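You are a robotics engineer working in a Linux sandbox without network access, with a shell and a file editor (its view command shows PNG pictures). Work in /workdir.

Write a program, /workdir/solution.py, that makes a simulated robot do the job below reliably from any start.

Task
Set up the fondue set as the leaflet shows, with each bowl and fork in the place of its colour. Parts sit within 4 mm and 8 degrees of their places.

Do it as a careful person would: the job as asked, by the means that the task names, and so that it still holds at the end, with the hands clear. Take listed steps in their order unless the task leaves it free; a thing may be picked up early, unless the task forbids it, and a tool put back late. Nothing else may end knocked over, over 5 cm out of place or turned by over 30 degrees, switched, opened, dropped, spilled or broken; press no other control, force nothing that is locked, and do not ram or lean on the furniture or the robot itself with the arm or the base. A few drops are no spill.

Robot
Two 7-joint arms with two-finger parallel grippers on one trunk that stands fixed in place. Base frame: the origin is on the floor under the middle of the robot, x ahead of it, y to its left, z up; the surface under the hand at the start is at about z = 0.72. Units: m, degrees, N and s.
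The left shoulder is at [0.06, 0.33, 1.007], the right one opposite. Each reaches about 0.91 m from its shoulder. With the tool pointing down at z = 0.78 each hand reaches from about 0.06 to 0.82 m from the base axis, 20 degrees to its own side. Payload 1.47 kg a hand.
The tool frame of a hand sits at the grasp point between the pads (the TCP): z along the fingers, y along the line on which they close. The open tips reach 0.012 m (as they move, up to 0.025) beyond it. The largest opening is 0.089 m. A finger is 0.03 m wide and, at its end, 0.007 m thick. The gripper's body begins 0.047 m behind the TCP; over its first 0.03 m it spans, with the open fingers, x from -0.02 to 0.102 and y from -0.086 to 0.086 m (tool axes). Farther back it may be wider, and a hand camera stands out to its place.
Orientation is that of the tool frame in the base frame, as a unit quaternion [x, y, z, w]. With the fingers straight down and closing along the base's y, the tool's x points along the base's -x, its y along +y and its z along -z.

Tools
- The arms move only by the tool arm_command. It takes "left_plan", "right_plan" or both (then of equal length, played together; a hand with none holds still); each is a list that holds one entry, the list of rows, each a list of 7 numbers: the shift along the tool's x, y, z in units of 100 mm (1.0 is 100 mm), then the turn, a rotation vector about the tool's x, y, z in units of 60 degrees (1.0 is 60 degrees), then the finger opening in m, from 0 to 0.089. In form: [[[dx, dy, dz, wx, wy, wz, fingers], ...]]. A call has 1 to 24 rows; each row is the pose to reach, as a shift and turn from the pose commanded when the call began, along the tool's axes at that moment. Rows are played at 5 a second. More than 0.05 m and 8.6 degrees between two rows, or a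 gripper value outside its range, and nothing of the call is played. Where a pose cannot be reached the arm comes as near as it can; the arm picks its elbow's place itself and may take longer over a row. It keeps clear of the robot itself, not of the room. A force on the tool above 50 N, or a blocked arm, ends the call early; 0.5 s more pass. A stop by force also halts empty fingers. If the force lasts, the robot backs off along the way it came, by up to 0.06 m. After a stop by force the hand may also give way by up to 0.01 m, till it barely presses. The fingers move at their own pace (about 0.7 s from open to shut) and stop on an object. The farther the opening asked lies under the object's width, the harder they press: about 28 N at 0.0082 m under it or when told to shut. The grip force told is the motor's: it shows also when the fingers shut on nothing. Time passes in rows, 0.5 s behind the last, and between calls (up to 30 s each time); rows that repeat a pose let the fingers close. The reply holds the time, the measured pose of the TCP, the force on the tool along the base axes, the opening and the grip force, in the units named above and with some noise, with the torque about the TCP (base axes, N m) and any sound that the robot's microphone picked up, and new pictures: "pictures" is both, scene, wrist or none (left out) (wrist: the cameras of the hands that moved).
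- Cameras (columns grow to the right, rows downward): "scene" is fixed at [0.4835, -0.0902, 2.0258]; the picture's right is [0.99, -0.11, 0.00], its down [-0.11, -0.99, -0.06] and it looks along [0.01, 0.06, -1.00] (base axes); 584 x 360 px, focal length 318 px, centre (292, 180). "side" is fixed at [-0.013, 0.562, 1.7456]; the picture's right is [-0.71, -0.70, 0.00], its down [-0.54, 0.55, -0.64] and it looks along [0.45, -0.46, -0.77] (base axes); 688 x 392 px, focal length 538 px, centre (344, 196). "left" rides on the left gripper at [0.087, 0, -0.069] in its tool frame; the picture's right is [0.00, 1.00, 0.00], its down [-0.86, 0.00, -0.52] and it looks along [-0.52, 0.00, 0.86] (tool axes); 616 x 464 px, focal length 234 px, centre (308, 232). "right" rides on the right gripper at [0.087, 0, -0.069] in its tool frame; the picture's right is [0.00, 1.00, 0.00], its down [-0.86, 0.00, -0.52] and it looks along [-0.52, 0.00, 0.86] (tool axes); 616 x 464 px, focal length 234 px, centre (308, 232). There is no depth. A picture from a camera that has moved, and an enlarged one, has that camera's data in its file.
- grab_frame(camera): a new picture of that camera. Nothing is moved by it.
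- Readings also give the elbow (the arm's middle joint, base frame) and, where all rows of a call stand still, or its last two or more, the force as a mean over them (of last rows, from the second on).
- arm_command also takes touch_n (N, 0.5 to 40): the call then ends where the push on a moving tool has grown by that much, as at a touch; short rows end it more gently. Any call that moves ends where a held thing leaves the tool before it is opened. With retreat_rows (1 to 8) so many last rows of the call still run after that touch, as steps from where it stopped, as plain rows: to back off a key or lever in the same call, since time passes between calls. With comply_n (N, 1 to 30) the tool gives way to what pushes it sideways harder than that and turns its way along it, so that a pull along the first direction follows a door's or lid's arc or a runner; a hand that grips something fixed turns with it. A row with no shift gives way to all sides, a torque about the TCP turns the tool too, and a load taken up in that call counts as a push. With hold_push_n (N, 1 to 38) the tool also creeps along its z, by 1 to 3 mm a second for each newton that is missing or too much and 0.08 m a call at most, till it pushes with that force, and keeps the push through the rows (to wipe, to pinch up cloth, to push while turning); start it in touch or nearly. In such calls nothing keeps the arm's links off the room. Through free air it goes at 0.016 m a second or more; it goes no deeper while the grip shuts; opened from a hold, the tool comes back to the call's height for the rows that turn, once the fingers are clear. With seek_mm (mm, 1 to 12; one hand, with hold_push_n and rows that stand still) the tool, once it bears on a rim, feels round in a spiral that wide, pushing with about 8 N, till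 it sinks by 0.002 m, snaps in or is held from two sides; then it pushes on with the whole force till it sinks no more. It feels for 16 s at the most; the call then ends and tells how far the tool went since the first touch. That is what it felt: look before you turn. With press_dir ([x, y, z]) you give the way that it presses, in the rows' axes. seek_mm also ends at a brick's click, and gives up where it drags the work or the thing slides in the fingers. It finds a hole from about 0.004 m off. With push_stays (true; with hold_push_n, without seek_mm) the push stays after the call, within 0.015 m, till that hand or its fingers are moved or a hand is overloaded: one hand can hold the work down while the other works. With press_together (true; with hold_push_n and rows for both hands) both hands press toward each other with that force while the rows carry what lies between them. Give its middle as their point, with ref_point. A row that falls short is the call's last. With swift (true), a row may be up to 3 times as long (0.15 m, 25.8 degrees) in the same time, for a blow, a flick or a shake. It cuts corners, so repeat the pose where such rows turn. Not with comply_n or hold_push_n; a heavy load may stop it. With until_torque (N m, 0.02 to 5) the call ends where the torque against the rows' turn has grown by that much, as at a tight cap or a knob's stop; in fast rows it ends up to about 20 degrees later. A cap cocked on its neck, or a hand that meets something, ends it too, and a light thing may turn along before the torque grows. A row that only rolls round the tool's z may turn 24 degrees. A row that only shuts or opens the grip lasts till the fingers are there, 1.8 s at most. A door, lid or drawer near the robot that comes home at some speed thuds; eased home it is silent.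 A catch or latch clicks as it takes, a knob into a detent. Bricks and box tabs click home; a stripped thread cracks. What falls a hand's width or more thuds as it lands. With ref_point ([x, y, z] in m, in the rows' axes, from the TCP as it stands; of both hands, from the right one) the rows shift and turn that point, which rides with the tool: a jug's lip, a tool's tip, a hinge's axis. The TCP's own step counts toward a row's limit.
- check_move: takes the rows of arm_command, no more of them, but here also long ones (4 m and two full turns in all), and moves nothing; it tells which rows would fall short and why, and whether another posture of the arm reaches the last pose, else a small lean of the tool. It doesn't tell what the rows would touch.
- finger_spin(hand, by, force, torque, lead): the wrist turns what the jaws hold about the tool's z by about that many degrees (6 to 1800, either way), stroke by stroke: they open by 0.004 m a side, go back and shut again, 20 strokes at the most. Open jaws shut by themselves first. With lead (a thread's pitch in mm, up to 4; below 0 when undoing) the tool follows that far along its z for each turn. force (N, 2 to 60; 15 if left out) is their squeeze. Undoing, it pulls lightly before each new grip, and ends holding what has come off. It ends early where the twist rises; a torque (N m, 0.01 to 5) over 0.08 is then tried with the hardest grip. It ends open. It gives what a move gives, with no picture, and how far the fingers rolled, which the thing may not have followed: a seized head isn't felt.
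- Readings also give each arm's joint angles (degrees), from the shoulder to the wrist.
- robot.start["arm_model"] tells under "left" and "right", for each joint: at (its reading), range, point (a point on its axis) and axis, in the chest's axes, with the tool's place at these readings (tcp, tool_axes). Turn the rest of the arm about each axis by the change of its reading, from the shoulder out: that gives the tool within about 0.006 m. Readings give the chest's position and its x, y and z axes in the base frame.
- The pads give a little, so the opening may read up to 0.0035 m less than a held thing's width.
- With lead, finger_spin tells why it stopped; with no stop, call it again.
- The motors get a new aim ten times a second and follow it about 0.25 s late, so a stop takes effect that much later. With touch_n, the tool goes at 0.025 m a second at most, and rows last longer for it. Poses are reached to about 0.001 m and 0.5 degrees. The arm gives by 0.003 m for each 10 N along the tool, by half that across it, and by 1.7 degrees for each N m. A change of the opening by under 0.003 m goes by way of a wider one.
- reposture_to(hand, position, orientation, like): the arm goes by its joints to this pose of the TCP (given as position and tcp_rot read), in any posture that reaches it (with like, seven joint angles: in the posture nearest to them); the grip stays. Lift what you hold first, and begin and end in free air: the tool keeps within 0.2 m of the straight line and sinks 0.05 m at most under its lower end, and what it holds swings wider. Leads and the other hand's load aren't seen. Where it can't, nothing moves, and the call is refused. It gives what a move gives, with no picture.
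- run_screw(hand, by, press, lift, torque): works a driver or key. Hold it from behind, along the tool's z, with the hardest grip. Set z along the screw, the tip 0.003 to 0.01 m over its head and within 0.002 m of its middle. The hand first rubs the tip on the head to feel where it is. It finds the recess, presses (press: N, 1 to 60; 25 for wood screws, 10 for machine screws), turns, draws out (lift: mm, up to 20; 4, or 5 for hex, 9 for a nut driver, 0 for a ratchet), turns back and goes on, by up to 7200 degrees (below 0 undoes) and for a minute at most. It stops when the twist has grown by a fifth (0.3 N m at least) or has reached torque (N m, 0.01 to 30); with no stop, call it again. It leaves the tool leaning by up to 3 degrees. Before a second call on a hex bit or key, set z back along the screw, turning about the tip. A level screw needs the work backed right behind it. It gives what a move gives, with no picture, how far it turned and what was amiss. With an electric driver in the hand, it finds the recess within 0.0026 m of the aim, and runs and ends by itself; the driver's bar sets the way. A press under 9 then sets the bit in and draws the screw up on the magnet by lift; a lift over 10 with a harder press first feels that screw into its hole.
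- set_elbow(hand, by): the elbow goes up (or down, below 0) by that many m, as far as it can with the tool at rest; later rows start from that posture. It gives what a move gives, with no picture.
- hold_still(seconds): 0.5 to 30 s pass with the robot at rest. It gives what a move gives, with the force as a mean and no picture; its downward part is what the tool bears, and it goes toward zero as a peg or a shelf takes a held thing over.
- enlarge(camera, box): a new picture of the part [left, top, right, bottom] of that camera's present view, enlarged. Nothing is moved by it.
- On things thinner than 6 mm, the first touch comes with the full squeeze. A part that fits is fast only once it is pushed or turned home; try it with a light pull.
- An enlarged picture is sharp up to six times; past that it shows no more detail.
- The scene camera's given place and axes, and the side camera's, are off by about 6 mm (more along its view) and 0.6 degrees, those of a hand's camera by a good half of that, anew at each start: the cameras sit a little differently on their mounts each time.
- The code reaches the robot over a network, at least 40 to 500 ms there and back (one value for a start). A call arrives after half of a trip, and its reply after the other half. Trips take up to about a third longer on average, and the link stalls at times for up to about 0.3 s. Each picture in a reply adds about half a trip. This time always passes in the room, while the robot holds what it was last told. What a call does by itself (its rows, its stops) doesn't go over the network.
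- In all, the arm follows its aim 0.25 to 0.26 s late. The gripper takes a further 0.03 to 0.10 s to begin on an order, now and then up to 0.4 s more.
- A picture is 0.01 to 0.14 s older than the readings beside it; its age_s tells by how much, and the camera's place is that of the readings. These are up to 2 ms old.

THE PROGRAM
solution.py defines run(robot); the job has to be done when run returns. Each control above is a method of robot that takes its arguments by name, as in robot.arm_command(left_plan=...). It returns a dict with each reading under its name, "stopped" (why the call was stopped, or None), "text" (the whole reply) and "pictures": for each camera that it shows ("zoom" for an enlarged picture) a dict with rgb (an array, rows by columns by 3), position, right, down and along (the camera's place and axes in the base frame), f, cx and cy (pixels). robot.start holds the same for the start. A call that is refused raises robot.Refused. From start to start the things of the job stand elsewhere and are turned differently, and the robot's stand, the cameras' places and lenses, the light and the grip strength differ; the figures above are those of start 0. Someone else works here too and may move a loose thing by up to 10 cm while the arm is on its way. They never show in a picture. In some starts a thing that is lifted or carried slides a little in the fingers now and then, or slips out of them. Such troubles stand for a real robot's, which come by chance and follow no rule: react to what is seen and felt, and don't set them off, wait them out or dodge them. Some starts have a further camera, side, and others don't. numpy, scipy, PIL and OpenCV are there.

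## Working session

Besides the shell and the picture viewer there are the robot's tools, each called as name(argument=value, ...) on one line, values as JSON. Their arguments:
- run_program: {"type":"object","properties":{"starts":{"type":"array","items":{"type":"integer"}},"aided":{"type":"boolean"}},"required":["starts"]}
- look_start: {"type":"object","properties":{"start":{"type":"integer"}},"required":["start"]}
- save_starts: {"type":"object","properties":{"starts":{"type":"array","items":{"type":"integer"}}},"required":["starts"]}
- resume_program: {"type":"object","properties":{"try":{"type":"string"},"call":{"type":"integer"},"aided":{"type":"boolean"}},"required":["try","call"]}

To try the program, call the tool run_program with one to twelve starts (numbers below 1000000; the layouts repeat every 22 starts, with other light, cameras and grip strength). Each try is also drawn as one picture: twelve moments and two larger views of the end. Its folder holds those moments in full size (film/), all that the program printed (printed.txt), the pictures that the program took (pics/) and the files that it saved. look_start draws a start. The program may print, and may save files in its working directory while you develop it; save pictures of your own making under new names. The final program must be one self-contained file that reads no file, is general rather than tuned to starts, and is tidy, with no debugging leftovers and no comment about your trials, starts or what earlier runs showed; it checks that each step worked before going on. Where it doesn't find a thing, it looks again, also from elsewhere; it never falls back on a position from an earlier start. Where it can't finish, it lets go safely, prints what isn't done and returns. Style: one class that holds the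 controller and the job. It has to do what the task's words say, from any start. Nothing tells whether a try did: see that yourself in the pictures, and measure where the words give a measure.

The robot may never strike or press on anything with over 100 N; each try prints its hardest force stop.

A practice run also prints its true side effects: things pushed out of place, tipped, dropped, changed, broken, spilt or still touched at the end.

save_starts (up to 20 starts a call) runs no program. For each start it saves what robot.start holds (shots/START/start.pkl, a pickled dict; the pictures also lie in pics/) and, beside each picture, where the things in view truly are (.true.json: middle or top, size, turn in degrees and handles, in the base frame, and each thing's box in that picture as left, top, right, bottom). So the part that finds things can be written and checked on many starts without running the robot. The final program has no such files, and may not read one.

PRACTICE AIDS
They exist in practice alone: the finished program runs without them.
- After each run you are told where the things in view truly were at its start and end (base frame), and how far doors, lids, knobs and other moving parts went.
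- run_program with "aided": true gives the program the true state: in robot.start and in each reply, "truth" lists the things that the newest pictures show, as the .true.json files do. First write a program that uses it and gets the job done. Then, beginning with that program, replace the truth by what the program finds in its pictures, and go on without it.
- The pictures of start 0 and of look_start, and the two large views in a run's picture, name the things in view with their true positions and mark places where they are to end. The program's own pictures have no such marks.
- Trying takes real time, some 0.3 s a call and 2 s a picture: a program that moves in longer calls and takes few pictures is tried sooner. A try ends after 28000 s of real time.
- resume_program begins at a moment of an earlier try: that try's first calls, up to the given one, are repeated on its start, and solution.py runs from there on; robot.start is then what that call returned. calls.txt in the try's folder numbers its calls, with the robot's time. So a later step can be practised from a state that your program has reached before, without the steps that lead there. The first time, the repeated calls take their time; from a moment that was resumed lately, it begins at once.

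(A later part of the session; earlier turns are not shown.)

```bash
cd /workdir; cat dev/trace.py dev/lib.py dev/mock.py dev/mk.sh dev/lg.sh dev/vv.py dev/held.py; ls runs | head -80; ls runs/015_start0 runs/015_start0/pics | head -30
```

```text
# ======== development trace (not part of the final program)
import pickle, time, traceback
_log = open('log.txt', 'w'); _views = []; _state = Record(truth=[], calls=0, job=None, t0=time.time())
def say(*a): print(f"[{_state.calls} {_state.job.reading.get('time_s', 0):.0f}s]", *a, file=_log, flush=True)
_NAMES = {'cup': 'candle cup', 'tea light': 'tea light', 'ring': 'pot ring', 'pot': 'fondue pot', 'lid': 'fondue lid', 'leg': 'stand leg', 'board': 'fondue board'}
def true_of(t):
    n = _NAMES.get(t.kind, f'{t.colour} dip bowl' if t.kind == 'bowl' else f'{t.colour} fondue fork')
    c = [x for x in _state.truth if x['name'] == n]
    return min(c, key=lambda x: length(np.array(x['centre']) - apply(t.pose, t.shape.middle))) if c and t.pose is not None else None
def versus(t):
    if t.pose is None: return 'lost'
    x = true_of(t); s = f"{apply(t.pose, t.shape.middle).round(4)} tilt {angle(t.pose[:3, 2], UP):.1f} yaw {heading(t.pose[:3, 0]):.1f}"
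    if x: s += f" | err {((apply(t.pose, t.shape.middle) - x['centre']) / MM).round(1)} true tilt {x['tilt']} yaw {x['yaw']}"
    return s
class Proxy:
    def __init__(s, r): s._r = r
    def __getattr__(s, n):
        f = getattr(s._r, n)
        if n in ('start', 'Refused'): return f
        def g(**k):
            _state.calls += 1
            try: r = f(**k)
            except s._r.Refused as e: say('REFUSED', n, e); raise
            if r.get('truth') is not None and r.get('pictures'): _state.truth = r['truth']
            if n == 'arm_command':
                h = 'right' if 'right_plan' in k else 'left'; J = _state.job; T0 = J.tool(h); row = k[h + '_plan'][0][-1]
                want = T0 @ nudge(np.r_[np.array(row[:3]) * 0.1, np.radians(row[3:6]) * 60]); old = J.reading; J.reading = r; T = J.tool(h); J.reading = old
                q = np.array(r[h + '_joint angles']); nat = arm_posture(J.shoulders[h], T[None]).joints[0]
                say(f"   {h[0]} n{len(k[h + '_plan'][0])} {'T%g' % k['touch_n'] if 'touch_n' in k else ''}{'SEEK' if 'seek_mm' in k else ''} at {coordinates_of(T)[:3].round(4)} {coordinates_of(T)[3:].round(1)} miss {((T[:3, 3] - want[:3, 3]) / MM).round(1)} {length(turn_of(between(T, want))):.1f} w {r[h + '_width'] / MM:.1f} F {r[h + '_ft_force']} el {length(np.array(r[h + '_elbow']) - arm_posture(J.shoulders[h], T[None]).elbow[0]) / MM:.0f}",
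                    ('STOP ' + str(r['stopped'])) if r['stopped'] else '', *[f'{a}={b}' for a, b in r.items() if 'sound' in a or 'heard' in a], q.round().tolist() if r['stopped'] and 'touch' not in r['stopped'] else '')
            elif n != 'enlarge': say('  ', n, r['stopped'])
            return r
        return g
def wrap(name, after=None, before=None):
    f = getattr(FondueSetter, name)
    def g(self, *a, **k):
        if before: before(self, *a, **k)
        r = f(self, *a, **k)
        if after: after(self, r, *a, **k)
        return r
    setattr(FondueSetter, name, g)
def snapshot(J): return [(t.name, t.kind, t.colour, None if t.pose is None else t.pose.copy()) for t in J.things]
def after_view(J, v, hand, *pts):
    v.call = _state.calls
    _views.append(dict(call=_state.calls, hand=hand, mount=J.mounts[hand].copy(), tool=v.body.pose, width=J.reading[hand + '_width'], before=snapshot(J), truth=_state.truth, fits=[], held=J.load.part.name if J.load else None))
wrap('view', after_view)
_accept = FondueSetter.accept
def accept(J, t, found, least=SURE):
    p0 = t.pose; r = _accept(J, t, found, least)
    moved = '' if p0 is None else ((apply(found.pose, t.shape.middle) - apply(p0, t.shape.middle)) / MM).round(1)
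    say('accept', t.name, 'OK' if r else 'FAILED', f'{found.sure:.2f} moved {moved}', versus(found))
    if _views: _views[-1]['fits'].append((t.name, found.pose if p0 is None else p0, found.pose, found.sure, [i for i, x in enumerate(J.things) if x is t][0]))
    return r
FondueSetter.accept = accept
wrap('note_seat', lambda J, r, t: say('seat', t.name, t.base and t.base.name, t.done) if t.base else None)
wrap('spot_standing', lambda J, r, t, *a, **k: None if r else say('spot_standing', t.name, r))
wrap('spot_anyhow', lambda J, r, t, *a, **k: say('spot_anyhow', t.name, r, f'cpu {time.process_time():.0f}'))
wrap('plan', lambda J, m, p, *a, **k: say('PLAN', p.name, m.hand, f"lean {coordinates_of(m.grasp.place)[4]:.0f} width {m.grasp.width / MM:.0f} cost {m.cost:.2f} to {(m.goal.base.name, m.goal.seat, m.goal.spin) if m.goal.base else m.goal.pose[:3, 3].round(3)} cpu {time.process_time():.0f}"))
wrap('set_in', lambda J, r, seated, d: say('set_in', r, f'left {(J.tool(J.load.hand)[2, 3] - seated[2, 3]) / MM:.1f}'))
wrap('survey', lambda J, r: say('mounts', [np.r_[m[:3, 3] / MM, turn_of(m)].round(2) for m in J.mounts.values()], f'cpu {time.process_time():.0f}'))
wrap('set_up', lambda J, r, p: say('DONE', p.name))
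_print = print
def print(*a, **k):
    _print(*a, **k)
    if 'file' not in k: say('PRINT', *a)
def run(robot):
    J = _state.job = FondueSetter(Proxy(robot))
    try: J.work()
    except Exception: say(traceback.format_exc()); _print(traceback.format_exc()[-600:])
    finally:
        pickle.dump(dict(views=_views, end=snapshot(J), mounts=J.mounts), open('trace.pkl', 'wb')); say(f'real {time.time() - _state.t0:.0f}s cpu {time.process_time():.0f}s')
import pickle,sys,time,json,glob,os
ROOT='/workdir/'; sys.path.insert(0,ROOT+'dev'); from mv import mont,fitpad
for f in ('a_head','b_shapes','c_arm','d_sight','e_plan','f_job'): exec(compile(open(ROOT+f'src/{f}.py').read(),f,'exec'))
def body_of(tool,width):
    solids,skin=fingers(int(round(width/MM)))
    return Record(pose=tool,shape=Record(solids=solids))
def load_views(path):
    out={}
    for p in pickle.load(open(path,'rb')):
        v=make_view(p,p['hand'],body_of(camera_pose(p)@np.linalg.inv(p['mount']),p['width'])); v.rgb=p['rgb']; v.name=p['name']; out[p['name']]=v
    return out
def draw(view,things,scale=2,colour=(0,255,255)):
    im=cv2.resize(np.ascontiguousarray(view.rgb),None,fx=scale,fy=scale,interpolation=cv2.INTER_CUBIC)
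    for t in things:
        if t.pose is None: continue
        d=length(t.pose[:3,3]-view.camera[:3,3])/view.f
        P,_=outline(t,view.camera[:3,3],max(4*d,0.002),[view.body]+[o for o in things if o.pose is not None])
        for u in project(view,P):
            if np.abs(u).max()<3000: cv2.circle(im,tuple(int(x) for x in ((u+0.5)*scale-0.5)*16),16,colour,-1,cv2.LINE_AA,4)
    return im
def truth(s):
    out={}
    for ss in (s,s+22):
      for f in sorted(glob.glob(ROOT+f'shots/{ss}/pics/*.true.json')):
        for t in json.load(open(f))['things']: out[(t['name'],tuple(np.round(t['centre'],2)))]=t
    return list(out.values())
def save(im,path='/tmp/m.png'): cv2.imwrite(path,im[...,::-1])
def rectify(view,frame,xs,ys,scale=3,grid=10):
    """frame plane z=0; x range xs, y range ys (mm); picture right = +x, up = +y"""
    X,Y=np.meshgrid(np.arange(xs[0],xs[1],1/scale),np.arange(ys[1],ys[0],-1/scale))
    im=sample(view.rgb,project(view,apply(frame,np.stack([X,Y,0*X],-1)*MM)),cv2.INTER_CUBIC)
    return im
def gridon(im,xs,ys,scale,grid=10,label=2):
    im=np.ascontiguousarray(im,np.uint8); o=im.copy()
    for x in range(int(np.ceil(xs[0]/grid))*grid,xs[1],grid):
        u=int(round((x-xs[0])*scale)); cv2.line(o,(u,0),(u,im.shape[0]),(0,255,255),1)
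        if x%(grid*label)==0: cv2.putText(im,str(x),(u+1,12),0,0.4,(255,255,0),1); cv2.putText(o,str(x),(u+1,12),0,0.4,(255,255,0),1)
    for y in range(int(np.ceil(ys[0]/grid))*grid,ys[1],grid):
        v=int(round((ys[1]-y)*scale)); cv2.line(o,(0,v),(im.shape[1],v),(0,255,255),1)
        if y%(grid*label)==0: cv2.putText(im,str(y),(1,v-2),0,0.4,(255,255,0),1); cv2.putText(o,str(y),(1,v-2),0,0.4,(255,255,0),1)
    return cv2.addWeighted(im,0.75,o,0.25,0)
def calibrated(s):
    V=load_views(ROOT+f'runs/010_start{s}/views.pkl'); mounts,bp=pickle.load(open(ROOT+f'dev/cal{s}.pkl','rb'))
    for v in V.values(): v.camera=v.given@mounts[v.hand]
    return V,bp
def crop(view,thing,others=(),size=300,over=True,grow=1.5):
    c=project(view,apply(thing.pose,thing.shape.middle)); d=length(apply(thing.pose,thing.shape.middle)-view.camera[:3,3])
    r=grow*thing.shape.reach*view.f/d; k=size/2/r
    M=np.array([[k,0,size/2-k*c[0]],[0,k,size/2-k*c[1]]])
    im=cv2.warpAffine(np.ascontiguousarray(view.rgb),M,(size,size),flags=cv2.INTER_CUBIC)
    if over:
        P,_=outline(thing,view.camera[:3,3],max(7/k*d/view.f,0.0005),[view.body,*others])
        for u in project(view,P): cv2.circle(im,tuple(int(x) for x in (M@np.r_[u,1])*16),12,(0,255,255),-1,cv2.LINE_AA,4)
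    return im
def load_run(name):
    d=sorted(glob.glob(ROOT+f'runs/{name}*'),key=len)[0]; T=pickle.load(open(d+'/trace.pkl','rb')); out=[]
    for meta,f in zip(T['views'],sorted(glob.glob(d+'/pics/*_zoom.png'),key=lambda f:int(os.path.basename(f).split('_')[0]))):
        out.append((meta,f))
    return T,out
def run_view(entry,mounts=None):
    meta,f=entry; p=json.load(open(f[:-4]+'.json')); p['rgb']=np.ascontiguousarray(cv2.imread(f)[...,::-1])


    v=make_view(p,meta['hand'],body_of(meta['tool'],meta['width'])); v.rgb=p['rgb']; v.camera=v.given@(mounts[v.hand] if mounts else meta['mount']); v.meta=meta; v.file=f
    return v
def things_from(snap):
    return [Record(name=n,kind=k,colour=c,shape=SHAPES[k],pose=p,base=None,carrier=None,done=False) for n,k,c,p in snap]
# usage: mock.py [-d p] layouts...  -- runs the job's logic against a kinematic stand-in with true perception; -d: chance of a drop per carrying call
src=open('/workdir/dev/p1.py').read(); exec(src[:src.index("if __name__")])
import traceback
class Refused(Exception): pass
class Mock:
    Refused=Refused
    def __init__(m,s,drop,seed):
        m.W=world(s); m.start=pickle.load(open(ROOT+f'shots/{s}/start.pkl','rb')); m.rng=np.random.default_rng(seed); m.drop=drop
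        m.T={h:m.W.tool(h) for h in HANDS}; m.w={h:0.089 for h in HANDS}; m.held=None; m.rows=0; m.calls=0; m.pics=0; m.events=[]
    def reading(m,stopped=None):
        r={'stopped':stopped}
        for h in HANDS: r[h+'_position']=m.T[h][:3,3].copy(); r[h+'_tcp_rot']=Rotation.from_matrix(m.T[h][:3,:3]).as_quat(); r[h+'_width']=m.w[h]
        return r
    def support(m,p):
        for base,seat in [(m.W.thing(o.carrier),o.seat) for o in m.W.parts if o.kind==p.kind]+[(m.W.thing('rack'),s) for s in RACK_SEATS.get(p.kind,())]:
            at=m.W.seat_pose(base,seat)[:3,3]
            if base.pose is not None and length((at-p.pose[:3,3])[:2])<0.003 and p.pose[2,2]>0.99 and abs(p.pose[2,3]-at[2])<0.1 and (base.kind not in KINDS or base.pose[2,3]>0.728): return p.pose[2,3]-at[2]
        if p.kind=='ring': return skin_at(p)[:,2].min()-TABLE if length(p.pose[:2,3]-m.W.thing('tray').pose[:2,3])>0.14 else skin_at(p)[:,2].min()-TABLE-0.008
        low=skin_at(p)[:,2].min(); c=middle_of(p); floor=TABLE
        for n in ('tray','rack','board'):
            t=m.W.thing(n); s=t.shape.solids[0]
            if (np.abs(unapply(t.pose@s.place,c))[:2]<s.half[:2]).all(): floor=TABLE+2*s.half[2]
        return low-floor
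    def arm_command(m,pictures=None,touch_n=None,**k):
        h='right' if 'right_plan' in k else 'left'; rows=np.array(k[h+'_plan'][0]); json.dumps(k); assert 1<=len(rows)<=24; m.calls+=1
        T0=m.T[h]; P=[T0@nudge(np.r_[r[:3]*0.1,np.radians(r[3:6]*60)]) for r in rows]
        for a,b in zip([T0]+P,P):
            d=between(a,b); assert length(d[:3,3])<=0.05 and length(turn_of(d))<=8.6,(length(d[:3,3]),length(turn_of(d)))
        for T,r in zip(P,rows):
            m.rows+=1; down=T[2,3]<m.T[h][2,3]-1e-5; m.T[h]=T; assert 0<=r[6]<=0.089
            if m.held and m.held[0]==h:
                _,p,g=m.held; p.pose=T@g
                if r[6]>m.w[h]: m.held=None; m.w[h]=r[6]; p.pose=shifted(p.pose,-UP*m.support(p))
                elif touch_n and down and (gap:=m.support(p))<0: m.T[h]=shifted(T,-gap*UP); p.pose=m.T[h]@g; return m.reading('touch')
            elif r[6]==0 and m.w[h]>0:
                near=[(length(skin_at(p)-T[:3,3]).min(),i) for i,p in enumerate(m.W.parts) if p.pose is not None]
                p=m.job.parts[0]; best=None
                for d,i in sorted(near)[:3]:
                    p=m.W.parts[i]; L=unapply(T,skin_at(p)); L=L[(np.abs(L[:,0])<0.017)&(np.abs(L[:,1])<m.w[h]/2)&(L[:,2]<0.025)&(L[:,2]>-0.02)]
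                    if len(L):
                        w=min((g.width for g in KINDS[p.kind].grips),key=lambda w:abs(w+ROOM-m.w[h]))
                        if abs(w+ROOM-m.w[h])<0.002: best=p,w; break
                if best: m.held=(h,best[0],between(T,best[0].pose)); m.w[h]=best[1]
                else: m.w[h]=0
            else: m.w[h]=r[6]
        if m.held and len(rows)>6 and not touch_n and m.rng.random()<m.drop:
            _,p,g=m.held; m.held=None; m.w[h]=0; tilt=90 if p.shape.slender else m.rng.choice([0,0,0,110,180]) if p.kind=='bowl' else 0
            for _ in range(100):
                p.pose=shifted(resting(p,tilt,m.rng.uniform(0,360),TABLE),np.r_[m.T[h][:2,3]+m.rng.normal(size=2)*0.06,0]); p.pose=shifted(p.pose,-UP*m.support(p))
                if free_room(skin_at(p)+0.004*UP,m.W.known(p),0.01)>0.002: break
            print('   DROP',p.name,tilt,middle_of(p).round(3)); return m.reading('left the tool')
        return m.reading()
    def enlarge(m,camera,box):
        json.dumps(box); m.pics+=1; C=m.T[camera]@m.W.cameras[camera]; L=m.start['pictures'][camera]; assert box[2]>box[0] and box[3]>box[1]
        k=min(616/(box[2]-box[0]),464/(box[3]-box[1]))/4
        return {'pictures':{'zoom':dict(rgb=np.zeros((116,154,3),np.uint8),position=C[:3,3],right=C[:3,0],down=C[:3,1],along=C[:3,2],f=L['f']*k,cx=77+(L['cx']-(box[0]+box[2])/2)*k,cy=58+(L['cy']-(box[1]+box[3])/2)*k)}}
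    def reposture_to(m,hand,position,orientation,like):
        m.T[hand]=shifted(np.eye(4),position); m.T[hand][:3,:3]=Rotation.from_quat(orientation).as_matrix(); return m.reading()
def trues(thing,views): return [t for t in M.W.things if t.name==thing.name and t.pose is not None and any(within(v,project(v,skin_at(t))).mean()>(0.5 if t.kind in KINDS else 0.02) for v in views)]
def refine(thing,views,others,play,starts=changes(),reach=0.008,frame=None):
    found=placed(thing,thing.pose); found.sure=0.1
    for t in trues(thing,views):
        if length(middle_of(t)-middle_of(thing))<reach+0.004 and angle(t.pose[:3,2],thing.pose[:3,2])<30: found.pose,found.sure=t.pose.copy(),0.8
    return found
def locate(thing,views,others,stances,centre,radius):
    out=[Record(**{**vars(thing),'pose':t.pose.copy(),'sure':0.8}) for t in trues(thing,views) if length((middle_of(t)-centre)[:2])<radius]
    return [f for f in out if not crowded(f,others)]
def fit(*a,**k): pass
def certainty(*a): return 0.8
args=sys.argv[1:]; drop=0
if args[0]=='-d': drop=float(args[1]); args=args[2:]
for s in map(int,args):
    t0=time.time(); M=Mock(s%22,drop,s); J=M.job=FondueSetter(M); print('start',s)
    try: J.work()
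    except Exception: print(traceback.format_exc()[-900:])
    bad=[p.name for p in M.W.parts if p.kind!='leg' and (misplacement(p,M.W.seat_pose(M.W.thing(p.carrier),p.seat))>np.array([0.004,8,8])).any()]
    print(f'   {M.calls} calls {M.rows/5+M.calls*0.9+M.pics*0.5:.0f}s sim {M.pics} pics, cpu {time.time()-t0:.0f}s, wrong: {bad}',flush=True)
#!/bin/bash
# usage: mk.sh "args for core 1" "args for core 2"
cd /workdir; export OMP_NUM_THREADS=1 OPENBLAS_NUM_THREADS=1
(timeout 560 python dev/mock.py $1 > /tmp/a.txt 2>&1 & timeout 560 python dev/mock.py $2 > /tmp/b.txt 2>&1; wait); cut -c1-200 /tmp/a.txt /tmp/b.txt | uniq -c | sed 's/^ *1 //' | head -${3:-60}
#!/bin/bash
# usage: lg.sh run from to [m]  (m: with moves)
f=$(ls -d /workdir/runs/$1|head -1)/log.txt
awk -F'[[ ]' -v a=$2 -v b=$3 '$2>=a && $2<=b' $f | { if [ -z "$4" ]; then grep -v '\]    [lr] n'; else cat; fi; } | sed -E 's/np.float64\(([-0-9]*)[^)]*\)/\1/g; s/STOP stopped in row ([0-9]+) \([a-z]* hand\): the force on the tool ch.*/TOUCH r\1/; s/ +/ /g; s/\[ /[/g; s/ \]/]/g; s/^\[([0-9]+) [0-9]+s\]/\1/; s/ yaw [-0-9.]+//g; s/ cpu [0-9]+//; s/accept //; s/0\.([0-9]{3})[0-9]/.\1/g; s/ true tilt/ t/' | uniq | cut -c1-${W:-170}
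# usage: vv.py [-p|-b] [-s scale] start:call ...   (run number from env R) -- views with the fitted outlines
exec(open('/workdir/dev/lib.py').read())
A=sys.argv[1:]; scale=1
if '-s' in A: i=A.index('-s'); scale=float(A[i+1]); del A[i:i+2]
ims=[]
for a in [a for a in A if not a.startswith('-')]:
    s,c=a.split(':'); T,E=load_run(f"{os.environ['R']}_start{s}"); e=min(E,key=lambda e:abs(e[0]['call']-int(c))); v=run_view(e); th=things_from(e[0]['before'])
    for f in e[0]['fits']: th[f[4]].pose=f[2]
    im=v.rgb.copy() if '-p' in A else draw(v,th,scale=1)
    cv2.putText(im,f"{s}:{e[0]['call']}",(5,24),0,0.8,(255,255,0),2); ims.append(im)
    if '-b' in A: ims.append(np.uint8(255*(v.rgb/255.)**0.7))
n=2 if len(ims)<=4 else 3 if len(ims)<=9 else 4
while len(ims)%n: ims.append(0*ims[0])
save(cv2.resize(np.vstack([np.hstack(ims[i:i+n]) for i in range(0,len(ims),n)]),None,fx=scale,fy=scale,interpolation=cv2.INTER_AREA))
# true shifts of held parts at their first sighting, and the errors of the fits
src=open('/workdir/dev/refit.py').read(); exec(src[:src.index("if __name__")])
small={}
for d in sorted(glob.glob(ROOT+f'runs/{sys.argv[1]}_start*')):
    T,E=load_run(os.path.basename(d)); prev=None
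    for m,f in E:
        th=things_from(m['before'])
        for name,p0,p1,sure,i in m['fits']:
            if m['held']!=name: continue
            t=th[i]; t.pose=p0; x=true_of(t,m['truth']); first=prev!=(name,i); prev=(name,i)
            if not x or length(np.array(x['centre'])-middle_of(t))>0.08: continue
            dv=(np.array(x['centre'])-middle_of(t))/MM; dt=x['tilt']-angle(p0[:3,2],UP); er=(middle_of(placed(t,p1))-x['centre'])/MM; et=angle(p1[:3,2],UP)-x['tilt']
            if first and (length(dv)>2.5 or abs(dt)>2) or length(er)>2.5 or abs(et)>2.5: print(d[-2:].strip('t'),m['call'],name,'first' if first else 'again','true shift',dv.round(),round(dt),'| fit err',er.round(),round(et),f'sure {sure:.2f}')
            else: small[t.kind]=small.get(t.kind,0)+1
        if not m['held']: prev=None
print('fine:',small)
002_start1
004_start0
005_start0
006_start0
007_start0
008_start0
009_start0
010_start0
010_start1
010_start10
010_start2
010_start3
010_start4
010_start5
010_start6
010_start7
010_start8
010_start9
011_start0
012_start0
013_start0
014_start0
014_start11
014_start12
014_start13
014_start14
014_start15
014_start16
014_start17
014_start18
014_start19
014_start20
014_start21
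015_start0
015_start1
015_start13
015_start16
015_start19
015_start3
015_start4
015_start8
runs/015_start0:
calls.txt
film
film.png
log.txt
pics
printed.txt
solution.py
trace.pkl

runs/015_start0/pics:
000_left.json
000_left.png
000_right.json
000_right.png
000_scene.json
000_scene.png
000_side.json
000_side.png
005_zoom.json
005_zoom.png
008_zoom.json
008_zoom.png
010_zoom.json
010_zoom.png
013_zoom.json
013_zoom.png
017_zoom.json
017_zoom.png
019_zoom.json
```

```bash
cd /workdir; export OMP_NUM_THREADS=1 OPENBLAS_NUM_THREADS=1; cat dev/refit.py | head -12; python dev/held.py 015 | head -60; for s in 0 1 3 4 8 13 16 19; do ls runs/015_start$s/pics | wc -l; done
```

```text
# usage: refit.py run [kinds...]  -- repeats the recorded fits with the present code
exec(open('/workdir/dev/lib.py').read())
NAMES={'cup':'candle cup','tea light':'tea light','ring':'pot ring','pot':'fondue pot','lid':'fondue lid','leg':'stand leg','board':'fondue board'}
def true_of(t,truth):
    n=NAMES.get(t.kind,f'{t.colour} dip bowl' if t.kind=='bowl' else f'{t.colour} fondue fork'); c=[x for x in truth if x['name']==n]
    return min(c,key=lambda x:length(np.array(x['centre'])-apply(t.pose,t.shape.middle))) if c else None
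if __name__=='__main__':
  stats={}
  for run in sys.argv[1].split(','):
    T,E=load_run(run); mounts=pickle.load(open(f'/tmp/cal{run}.pkl','rb'))[0] if os.path.exists(f'/tmp/cal{run}.pkl') else None
    for e in E:
        if not e[0]['fits']: continue
0 50 cup first true shift [-1.  1. -0.] 0 | fit err [ 0.  0. -0.] 3 sure 0.67
0 81 leg first true shift [-0.  1.  0.] 0 | fit err [-0. -2.  0.] 4 sure 0.73
1 68 tea light first true shift [1. 0. 2.] 3 | fit err [ 0.  0. -2.] -1 sure 0.87
1 168 yellow bowl first true shift [-4. -1.  2.] 4 | fit err [0. 0. 0.] -1 sure 0.83
13 67 tea light first true shift [-0. -2.  2.] 1 | fit err [ 1.  1. -1.] 0 sure 0.87
16 100 cup first true shift [-1.  1. -0.] 0 | fit err [ 1. -0. -1.] 3 sure 0.72
19 62 cup first true shift [ 1. -0.  1.] 2 | fit err [ 0. -0. -0.] 3 sure 0.72
19 78 cup first true shift [ 0. -0.  5.] 11 | fit err [-2.  5. -7.] -5 sure 0.67
19 108 cup first true shift [ 0. -0.  3.] 8 | fit err [-1.  0.  1.] 0 sure 0.82
19 123 cup first true shift [-0.  1.  3.] 8 | fit err [-0. -1.  1.] 0 sure 0.81
19 138 cup first true shift [-1.  1.  4.] 7 | fit err [ 0. -1. -0.] 0 sure 0.82
19 169 cup first true shift [-0.  1.  5.] 10 | fit err [-1. -3. -4.] -2 sure 0.66
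19 205 cup first true shift [ 0. -0.  4.] 10 | fit err [-2. -3. -4.] -2 sure 0.67
19 222 cup first true shift [-0.  1.  4.] 10 | fit err [-1. -3. -2.] -1 sure 0.70
19 237 cup first true shift [ 0. -0.  4.] 10 | fit err [-1. -3. -4.] -2 sure 0.62
3 48 cup first true shift [ 2. -2.  6.] 7 | fit err [ -3.   6. -10.] -6 sure 0.62
3 105 leg first true shift [ 0.  2. -0.] 1 | fit err [ 1.  0. -4.] 6 sure 0.68
3 107 leg again true shift [-1.  1.  3.] 7 | fit err [-0. -4. -3.] -1 sure 0.69
3 240 green fork first true shift [-1.  2.  0.] 0 | fit err [ 1. -3. -2.] 0 sure 0.73
3 256 yellow fork first true shift [0. 0. 1.] 0 | fit err [ 0.  0. -3.] 0 sure 0.36
3 270 red fork first true shift [1. 1. 1.] 0 | fit err [-7.  6. 49.] 22 sure 0.43
4 51 cup first true shift [ 0. -0.  3.] 3 | fit err [ 0.  0. -0.] 0 sure 0.79
4 53 cup again true shift [-0. -1. -0.] 0 | fit err [ 1.  1. -0.] 4 sure 0.72
4 57 cup again true shift [-0. -0. -0.] 0 | fit err [0. 1. 0.] 4 sure 0.73
4 95 cup first true shift [-1. -0.  4.] 8 | fit err [-1.  2. -3.] -1 sure 0.79
4 119 cup first true shift [-1. -2.  4.] 10 | fit err [-1. -1. -3.] -1 sure 0.69
4 151 leg first true shift [-1. -0. -0.] 1 | fit err [2. 0. 2.] 0 sure 0.65
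4 339 green fork first true shift [-1. -2.  0.] 1 | fit err [ 3.  4. -1.] 2 sure 0.66
4 406 lid first true shift [-1. -0.  2.] 3 | fit err [-1.  0. -1.] 1 sure 0.78
8 49 cup first true shift [ 0. -1.  4.] 2 | fit err [-1. -0. -0.] 3 sure 0.69
8 79 leg first true shift [ 0.  2. -0.] 0 | fit err [ 0. -4.  0.] 4 sure 0.73
8 83 leg again true shift [-1.  1.  1.] 1 | fit err [ 1. -4. -1.] 3 sure 0.71
8 87 leg again true shift [-1.  2.  1.] 0 | fit err [ 1. -3. -0.] 3 sure 0.75
fine: {'cup': 22, 'tea light': 6, 'leg': 24, 'ring': 7, 'bowl': 25, 'fork': 4, 'pot': 2, 'lid': 1}
118
160
194
216
88
122
148
206
```

```bash
cd /workdir; export OMP_NUM_THREADS=1 OPENBLAS_NUM_THREADS=1; for s in 0 1 3 4 13; do echo == $s; grep -h "fork" runs/015_start$s/log.txt | grep -E "accept|PLAN|PRINT" | awk -F'[[ ]' '$2>150' | sed -E 's/ +/ /g' | cut -c1-150 | head -14; done
```

```text
== 0
[192 475s] PLAN blue fork left lean 10 width 13 cost 0.27 to ('board', (72, 105, 32), 180) cpu 153
[195 485s] accept blue fork OK 0.82 moved [-0.4 0.2 -0.3] [0.6396 0.295 0.8237] tilt 0.0 yaw 90.1
[202 505s] accept blue fork OK 0.66 moved [-13.4 2.8 -22.1] [0.6025 0.0047 0.9183] tilt 23.3 yaw 179.2
[204 508s] accept blue fork OK 0.75 moved [-0.6 0.4 2.7] [0.6169 0.0038 0.9445] tilt 0.8 yaw 179.4
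[210 531s] accept blue fork FAILED 0.00 moved [ 0.3 -2.7 -0. ] [6.168e-01 4.000e-04 8.300e-01] tilt 0.0 yaw 179.1
[210 531s] PRINT Setback: the blue fork is not where it was.
[217 548s] accept blue fork OK 0.71 moved [0.5401 0.1032 0.7271] tilt 90.2 yaw 54.0
[217 548s] PLAN blue fork right lean -70 width 13 cost 0.99 to [0.233 0.1 0.726] cpu 166
[226 575s] PLAN blue fork right lean -70 width 13 cost 2.40 to ('board', (-72, 105, 32), 90) cpu 171
[232 590s] PLAN blue fork right lean -70 width 13 cost 2.40 to ('board', (-72, 105, 32), 90) cpu 176
[238 604s] PLAN blue fork right lean -70 width 13 cost 2.40 to ('board', (-72, 105, 32), 90) cpu 181
[244 618s] PLAN blue fork right lean -70 width 13 cost 2.40 to ('board', (-72, 105, 32), 90) cpu 187
[250 632s] PLAN blue fork right lean -70 width 13 cost 2.40 to ('board', (-72, 105, 32), 90) cpu 192
[256 647s] PLAN blue fork right lean -70 width 13 cost 2.40 to ('board', (-72, 105, 32), 90) cpu 197
== 1
[190 524s] PLAN blue fork left lean 20 width 13 cost 0.72 to ('board', (72, 105, 32), 180) cpu 161
[194 537s] accept blue fork OK 0.70 moved [-0.3 0.1 0.3] [0.7393 0.1948 0.8243] tilt 0.0 yaw 89.9
[201 556s] accept blue fork OK 0.52 moved [-5.6 18.8 45.2] [ 0.4909 -0.1847 0.9859] tilt 35.3 yaw 0.8
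[201 556s] PRINT Setback: the blue fork does not go where it should.
[206 571s] PRINT Setback: no hand can bring the blue fork to its place.
[212 588s] PRINT Setback: no hand can bring the blue fork to its place.
[218 606s] PRINT Setback: no hand can bring the blue fork to its place.
[224 623s] PRINT Setback: no hand can bring the blue fork to its place.
[230 640s] PRINT Setback: no hand can bring the blue fork to its place.
[236 657s] PRINT Setback: no hand can bring the blue fork to its place.
[242 675s] PRINT Setback: no hand can bring the blue fork to its place.
[248 692s] PRINT Setback: no hand can bring the blue fork to its place.
[254 710s] PRINT Setback: no hand can bring the blue fork to its place.
[260 727s] PRINT Setback: no hand can bring the blue fork to its place.
== 3
[213 540s] PLAN blue fork left lean -40 width 13 cost 2.62 to ('board', (72, 105, 32), 180) cpu 150
[218 555s] accept blue fork OK 0.75 moved [ 0.1 -0.5 -0.1] [0.7616 0.2777 0.8239] tilt 0.1 yaw 97.9
[225 572s] accept blue fork OK 0.70 moved [ 0.7 -2.5 -1.7] [ 0.731 -0.1557 0.9397] tilt 2.2 yaw 89.9
[232 597s] accept blue fork OK 0.82 moved [ 0.6 -1. -0.5] [ 0.7301 -0.1532 0.8295] tilt 0.0 yaw 90.1
[232 597s] PLAN green fork left lean -40 width 13 cost 1.44 to ('board', (24, 105, 32), 180) cpu 151
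[234 600s] accept green fork OK 0.62 moved [ 0.8 -1.2 -0.6] [0.7761 0.1779 0.8234] tilt 0.0 yaw 97.9 | err [ 1.1 -2.1 -0.6] true tilt 0 yaw -82.0
[240 615s] accept green fork OK 0.73 moved [ 0.1 -1.2 -1.8] [ 0.7312 -0.1054 0.9392] tilt 0.3 yaw 90.5 | err [ 1.2 -3.4 -1.8] true tilt 0 yaw -89.0
[246 628s] accept green fork OK 0.80 moved [ 0.4 -0.5 -0.3] [ 0.7297 -0.1047 0.8297] tilt 0.0 yaw 90.1 | err [-0.3 -1.7 -0.3] true tilt 0 yaw -90.0
[246 628s] PLAN yellow fork left lean 30 width 13 cost 0.72 to ('board', (-24, 105, 32), 180) cpu 151
[249 638s] accept yellow fork OK 0.59 moved [-0.3 0.1 -0.3] [0.7543 0.3278 0.8237] tilt 0.1 yaw 97.9 | err [-0.7 -0.2 -0.3] true tilt 0 yaw -82.0
[256 656s] accept yellow fork OK 0.36 moved [ 0.4 0.4 -2.3] [ 0.7292 -0.0558 0.938 ] tilt 0.4 yaw 89.9 | err [ 0.2 0.2 -3. ] true tilt 0 yaw -90.0
[262 685s] accept yellow fork OK 0.87 moved [0.3 1.1 0.2] [ 0.7304 -0.0556 0.8302] tilt 0.1 yaw 90.1 | err [ 0.4 -0.6 0.2] true tilt 0 yaw -85.0
[262 685s] PLAN red fork left lean 30 width 13 cost 0.54 to ('board', (-72, 105, 32), 180) cpu 152
[264 688s] accept red fork OK 0.42 moved [-0.4 0.4 -0.5] [0.768 0.229 0.8235] tilt 0.0 yaw 97.9 | err [ 0. 0. -0.5] true tilt 0 yaw -82.0
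== 4
[298 779s] PLAN blue fork left lean -40 width 13 cost 1.74 to ('board', (-72, 105, 32), 180) cpu 172
[301 789s] accept blue fork OK 0.76 moved [-0.1 -1.2 -0.2] [0.7403 0.1941 0.8238] tilt 0.0 yaw 90.0
[307 806s] accept blue fork OK 0.70 moved [ 0.6 -2.4 -1.4] [ 0.7559 -0.0657 0.9413] tilt 2.3 yaw 84.9
[314 828s] accept blue fork OK 0.77 moved [ 0.4 -0.6 -0.1] [ 0.7569 -0.0667 0.8299] tilt 0.0 yaw 84.9
[314 828s] PLAN blue fork right lean 30 width 13 cost 0.78 to ('board', (72, 105, 32), 180) cpu 172
[318 844s] accept blue fork OK 0.88 moved [-0.1 0.9 0.5] [ 0.7569 -0.0658 0.8305] tilt 0.0 yaw 84.9
[324 859s] accept blue fork OK 0.56 moved [-1.1 -1.5 -3.9] [ 0.7423 -0.2103 0.9361] tilt 1.1 yaw 84.4
[330 889s] accept blue fork OK 0.88 moved [-0. 0.3 0.8] [ 0.744 -0.2088 0.8308] tilt 0.0 yaw 84.8
[330 889s] PLAN green fork right lean -40 width 13 cost 1.84 to ('board', (24, 105, 32), 180) cpu 173
[333 899s] accept green fork OK 0.86 moved [-0.3 1.1 0. ] [0.7402 0.0961 0.824 ] tilt 0.0 yaw 90.0 | err [0.2 1.1 0. ] true tilt 0 yaw -90.0
[339 915s] accept green fork OK 0.66 moved [ 1.3 2.2 -1.3] [ 0.7496 -0.1601 0.9387] tilt 3.0 yaw 85.0 | err [ 2.6 3.9 -1.3] true tilt 1 yaw -95.0
[341 917s] accept green fork OK 0.65 moved [-2.3 -3.1 1.8] [ 0.7462 -0.1633 0.9437] tilt 3.9 yaw 84.5 | err [0.2 0.7 0.7] true tilt 4 yaw -95.0
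[343 919s] accept green fork OK 0.67 moved [ 0.5 0.7 -0.2] [ 0.7495 -0.1594 0.942 ] tilt 2.1 yaw 85.1 | err [0.5 1.6 0. ] true tilt 0 yaw -95.0
[348 930s] accept green fork OK 0.74 moved [-0.2 0. 0.1] [ 0.748 -0.1605 0.8301] tilt 0.1 yaw 84.8 | err [1. 0.5 0.1] true tilt 0 yaw -95.0
== 13
[181 523s] PLAN blue fork left lean -40 width 13 cost 1.35 to ('board', (-24, 105, 32), 180) cpu 150
[184 534s] accept blue fork OK 0.75 moved [ 0.5 -0.4 0.2] [0.7401 0.1943 0.8242] tilt 0.1 yaw 90.0
[190 551s] accept blue fork OK 0.74 moved [-0.1 -0.4 -0.3] [ 0.7264 -0.1008 0.9403] tilt 0.3 yaw 86.4
[195 564s] accept blue fork OK 0.77 moved [ 0.3 -0.9 -0.2] [ 0.725 -0.1034 0.8298] tilt 0.1 yaw 86.4
[195 564s] PLAN blue fork right lean 20 width 13 cost 0.50 to ('board', (72, 105, 32), 180) cpu 151
[199 580s] accept blue fork OK 0.87 moved [-0.6 1. 1.4] [ 0.7245 -0.1024 0.8314] tilt 0.0 yaw 86.4
[205 596s] accept blue fork OK 0.67 moved [-25.2 -7.6 35.6] [ 0.6946 -0.2058 0.9758] tilt 36.0 yaw 90.0
[207 601s] accept blue fork OK 0.77 moved [0. 0. 0.1] [ 0.7175 -0.1977 0.943 ] tilt 0.6 yaw 86.1
[212 613s] accept blue fork FAILED 0.02 moved [ 1.6 0.5 -0.6] [ 0.7198 -0.1972 0.8294] tilt 0.2 yaw 86.3
[212 613s] PRINT Setback: the blue fork is not where it was.
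[219 635s] accept blue fork OK 0.68 moved [ 0.747 -0.1865 0.7235] tilt 87.8 yaw 28.4
[219 635s] PRINT Setback: no hand can bring the blue fork to its place.
[219 635s] PRINT Setback: no hand can bring the blue fork to its place.
[219 635s] PRINT Setback: no hand can bring the blue fork to its place.
```

```bash
cd /workdir; export OMP_NUM_THREADS=1 OPENBLAS_NUM_THREADS=1; R=015 python dev/vv.py -p 0:202 1:201 3:225 3:256 3:270 4:324 13:205 13:190 4:339 -s 0.8
```

```text
(no output)
```

View /tmp/m.png

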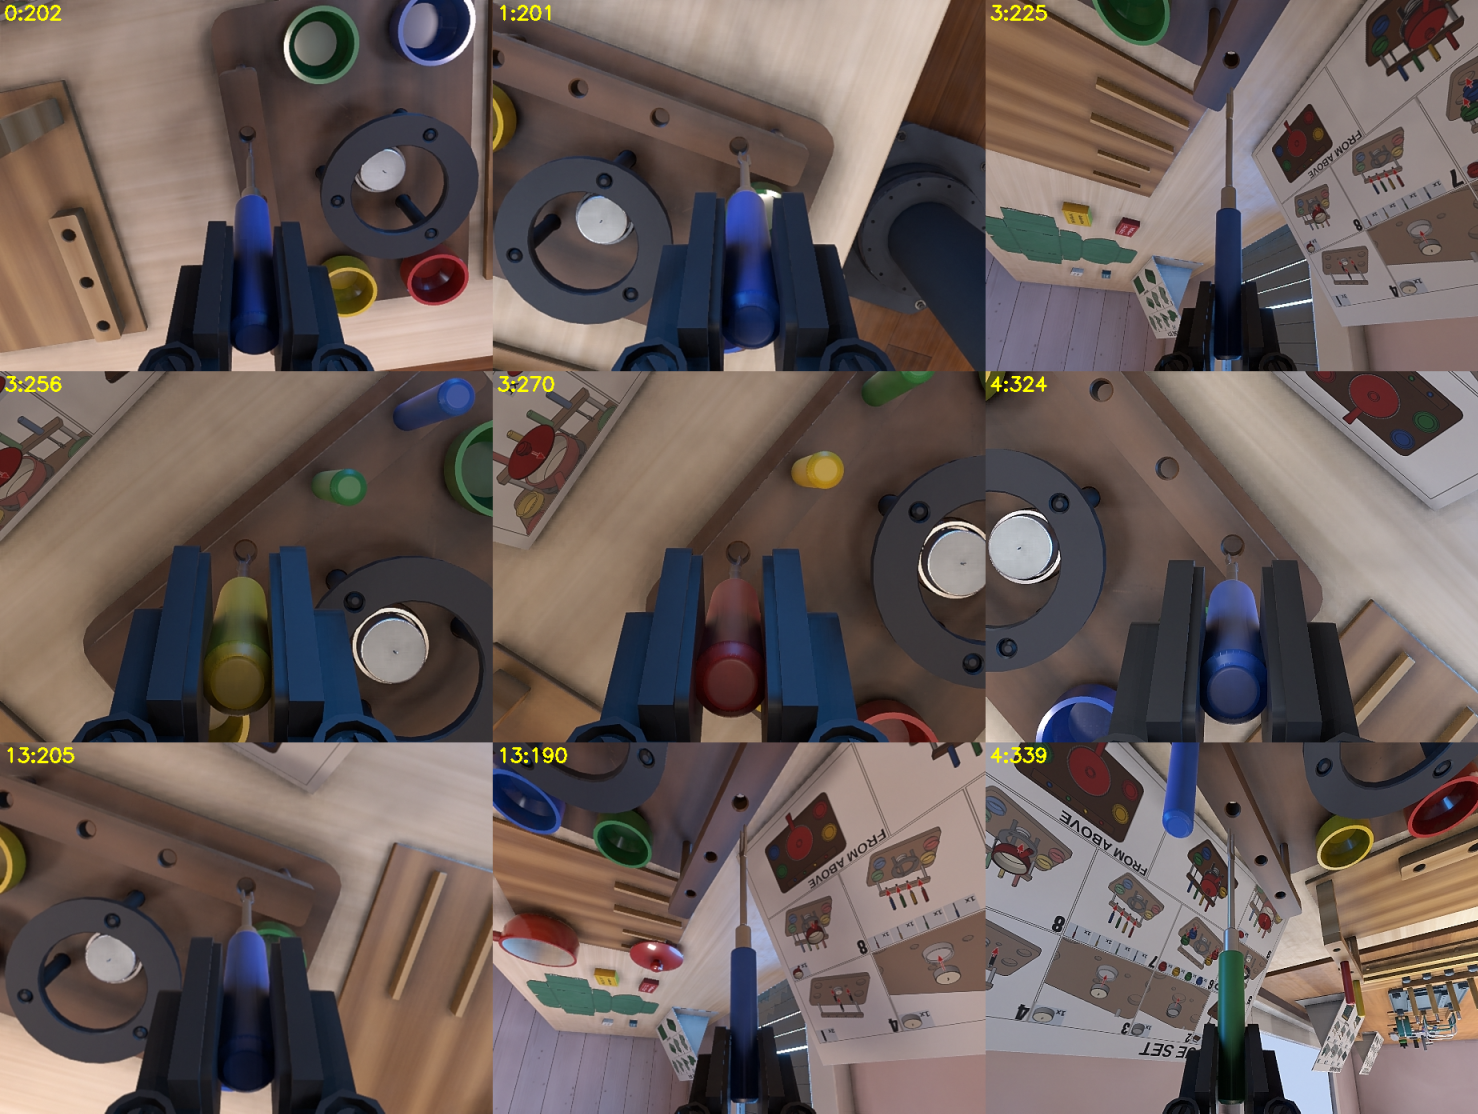

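```bash
cd /workdir; grep -h -B7 -A3 "slipped out" runs/015_start*/log.txt | sed -E 's/ +/ /g' | cut -c1-230 | head -60; grep -c "left the tool\|leaves the tool" runs/015_start*/log.txt
```

```text
[87 260s] PLAN cup right lean -10 width 45 cost 0.03 to ('board', (0, 0, 12), 60) cpu 142
[88 260s] r n3 at [ 0.5095 -0.0283 0.8092] [-70.1 -2.1 0.2] miss [ 0.3 -0.2 -0.7] 0.3 w 58.7 F [-0.2, 0.1, 0.8] el 45 
[89 261s] accept cup OK 0.82 moved [ 0.6 0.9 -3.4] [ 0.5105 -0.0295 0.7375] tilt 10.9 yaw -25.4 | err [ 0.5 -0.5 -6.5] true tilt 0 yaw -137.0
[90 261s] r n3 at [ 0.5071 -0.0268 0.7884] [-68.8 0.6 1.7] miss [-0.7 -0.2 0.5] 0.2 w 58.7 F [-0.7, 0.1, 0.4] el 41 
[91 263s] r n4 T4 at [ 0.5094 -0.0256 0.7666] [-68.8 0.6 1.7] miss [0.9 0.7 2. ] 0.2 w 58.7 F [1.1, -0.2, 2.5] el 45 
[92 264s] r n3 at [ 0.5091 -0.025 0.7686] [-68.6 0.9 1.5] miss [-0.3 0.6 2. ] 0.4 w 45.4 F [-1.1, 0.6, 6.9] el 43 
[93 266s] r n6 T20 at [ 0.5081 -0.0265 0.8037] [-68.7 1. 1.6] miss [-1. -1.5 -9.9] 0.2 w 0.0 F [0.5, 0.5, 0.4] el 38 STOP stopped in row 6 (right hand): the held thing left the tool; the commanded pose is now the measured one [16.
[93 268s] PRINT Setback: the cup slipped out of the fingers.
[94 268s] r n17 at [ 0.4706 -0.0571 0.9427] [33.5 9.8 0. ] miss [ 0.1 0.5 -0.1] 0.2 w 88.8 F [-0.8, -0.2, 0.6] el 3 
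[96 272s] r n14 at [0.4172 0.0145 0.8719] [-26. 30.2 -0.1] miss [-0.4 -0.8 1. ] 0.4 w 88.8 F [-0.4, -0.4, 1.0] el 45 
[98 288s] r n24 at [ 0.5124 -0.1265 0.8694] [88.5 29.3 -0.1] miss [ 0.1 -0.5 -1.5] 0.3 w 88.8 F [1.0, -0.3, 0.1] el 37 
--
[176 441s] PLAN cup right lean -10 width 45 cost 0.03 to ('board', (0, 0, 12), 0) cpu 161
[177 441s] r n5 at [ 0.5094 -0.0318 0.8109] [77.3 -2. 0.4] miss [-0.1 0.3 0.1] 0.5 w 58.7 F [0.3, 0.1, -0.4] el 167 
[178 443s] accept cup OK 0.81 moved [ 0. -0.3 -2.4] [ 0.51 -0.0302 0.7394] tilt 10.1 yaw -88.3 | err [ 0. 0.8 -4.6] true tilt 0 yaw -129.0
[179 443s] r n3 at [ 0.5082 -0.0333 0.7884] [77.2 -0.1 -0.3] miss [-0.9 0.2 -0.2] 0.2 w 58.7 F [-0.4, -0.6, 0.8] el 173 
[180 445s] r n4 T4 at [ 0.5099 -0.0342 0.7665] [77.2 -0.1 -0.3] miss [ 0.7 -0.7 -0.1] 0.2 w 58.7 F [-0.3, -0.1, 0.0] el 171 
[181 446s] r n3 at [ 0.5102 -0.0336 0.768 ] [77.3 0.2 -0.1] miss [0.3 0.6 1.5] 0.3 w 44.9 F [0.9, -1.3, 2.7] el 176 
[182 448s] r n6 T20 at [ 0.5097 -0.0331 0.8112] [77.3 0.2 -0.1] miss [-0.5 0.5 -1.8] 0.0 w 0.0 F [0.1, 0.6, 0.0] el 170 STOP stopped in row 6 (right hand): the held thing left the tool; the commanded pose is now the measured one [
[182 451s] PRINT Setback: the cup slipped out of the fingers.
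[183 451s] r n10 at [ 0.4703 -0.0575 0.9427] [33.5 10. 0.1] miss [-0. -0.6 -0.1] 0.2 w 89.0 F [0.2, 0.1, -0.1] el 110 
[185 454s] r n14 at [0.4168 0.0152 0.8699] [-26. 30.4 -0.1] miss [-1. 0.8 -1.7] 0.5 w 89.0 F [-0.2, -0.6, 0.2] el 119 
[187 472s] r n24 at [ 0.512 -0.1273 0.8722] [88.4 29.7 0.1] miss [-0.2 -0.3 0.6] 0.4 w 89.0 F [0.1, 0.2, -0.1] el 53 
--
[248 656s] r n6 at [ 0.4509 -0.0502 0.8154] [-55.6 10.1 0.5] miss [ 2.4 -2.2 -1.9] 0.2 w 69.3 F [-1.0, 0.7, 1.0] el 4 
[249 658s] accept yellow bowl OK 0.76 moved [ 0.1 -0.6 0.1] [ 0.4499 -0.0496 0.7416] tilt 0.9 yaw -0.0 | err [ 0.9 -0.6 0.6] true tilt 0 yaw 39.0
[250 658s] r n2 at [ 0.4469 -0.0476 0.7981] [-55.6 10.6 0. ] miss [-1.8 0.6 0.4] 0.3 w 69.3 F [-0.7, -0.1, 0.0] el 2 
[251 660s] r n5 T4 at [ 0.4486 -0.0477 0.7683] [-55.4 11.1 0. ] miss [-0.2 0.4 0.7] 0.3 w 69.3 F [0.0, -0.2, 0.2] el 1 
[252 662s] r n3 at [ 0.4485 -0.0477 0.7684] [-55.4 11.1 0. ] miss [-0.1 0. 0.1] 0.0 w 55.2 F [-0.4, -0.8, -0.4] el 1 
[253 664s] r n6 T20 at [ 0.4485 -0.0462 0.8121] [-55.4 11.1 0. ] miss [-0. 1.5 -1.3] 0.0 w 55.2 F [-0.4, -0.7, 0.3] el 1 
[254 666s] r n24 at [ 0.4733 -0.0434 0.8548] [-48.5 11. -0.2] miss [-169.5 -17.3 -0.2] 51.3 w 0.0 F [-0.4, 0.0, -0.7] el 5 STOP stopped in row 7 (right hand): the held thing left the tool; the commanded pose is now the measured on
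[254 668s] PRINT Setback: the yellow bowl slipped out of the fingers.
[255 668s] r n15 at [ 0.4373 -0.0709 0.962 ] [34.3 10. 0. ] miss [1. 0.4 1.3] 0.1 w 89.0 F [0.6, 0.9, -0.1] el 4 
[257 672s] r n15 at [ 0.3296 -0.0364 0.8682] [-25.1 29.9 0. ] miss [-1.8 -2. -1.5] 0.2 w 89.0 F [-1.0, -0.7, -1.3] el 24 
[259 679s] r n24 at [ 0.4275 -0.1737 0.8798] [89.6 29.5 -0.1] miss [ 0.1 0.6 -0.2] 0.2 w 89.0 F [0.4, -0.9, 1.0] el 158 
--
[111 317s] accept leg OK 0.82 moved [-1. 1.1 -1.2] [0.4848 0.0624 0.767 ] tilt 0.0 yaw 89.7 | err [-1.2 0.4 -1. ] true tilt 0 yaw -90.0
[111 317s] seat leg rack False
[112 317s] r n2 at [0.4849 0.0622 0.8414] [-60.3 -0.1 0.4] miss [ 0.1 -0.2 0.2] 0.4 w 26.3 F [-0.4, -0.2, 0.1] el 59 
[113 318s] r n6 T4 at [0.4847 0.0623 0.7951] [-60.3 -0.3 -0.2] miss [-0.1 -0.1 0.2] 0.4 w 26.3 F [-0.3, -0.5, -0.8] el 65 
[114 322s] r n3 at [0.4848 0.0625 0.7958] [-60.3 -0.3 -0.3] miss [0.1 0.2 0.7] 0.2 w 11.9 F [-0.4, 0.1, 2.5] el 65 
[115 324s] r n5 T20 at [0.4848 0.0626 0.8314] [-60.3 -0.3 -0.2] miss [ 0. 0.1 -1.4] 0.2 w 11.9 F [0.2, 0.2, -0.7] el 57 
[116 326s] r n24 at [ 0.4421 -0.1356 0.8561] [-57.5 0.3 -0.1] miss [-111.6 19.3 21.3] 1.6 w 0.0 F [0.5, 0.6, 0.2] el 9 STOP stopped in row 17 (right hand): the held thing left the tool; the commanded pose is now the measured one [
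[116 330s] PRINT Setback: the leg slipped out of the fingers.
[117 330s] r n15 at [ 0.3998 -0.1554 0.966 ] [26.9 9.8 0. ] miss [-1.4 1.1 -0.7] 0.2 w 89.0 F [0.3, 0.1, -0.3] el 103 
[119 334s] r n15 at [ 0.3321 -0.0833 0.8542] [-31.6 30.2 0.2] miss [ 0.6 -0.9 0.8] 0.3 w 89.0 F [0.5, 0.1, -0.7] el 2 
[121 345s] r n24 at [ 0.4053 -0.22 0.8787] [74.4 28.4 0.4] miss [-0.6 0.3 -1.3] 0.4 w 89.0 F [0.0, -1.0, -0.6] el 266 
runs/015_start0/log.txt:0
runs/015_start1/log.txt:0
runs/015_start13/log.txt:0
runs/015_start16/log.txt:0
runs/015_start19/log.txt:2
runs/015_start3/log.txt:0
runs/015_start4/log.txt:1
runs/015_start8/log.txt:1
```

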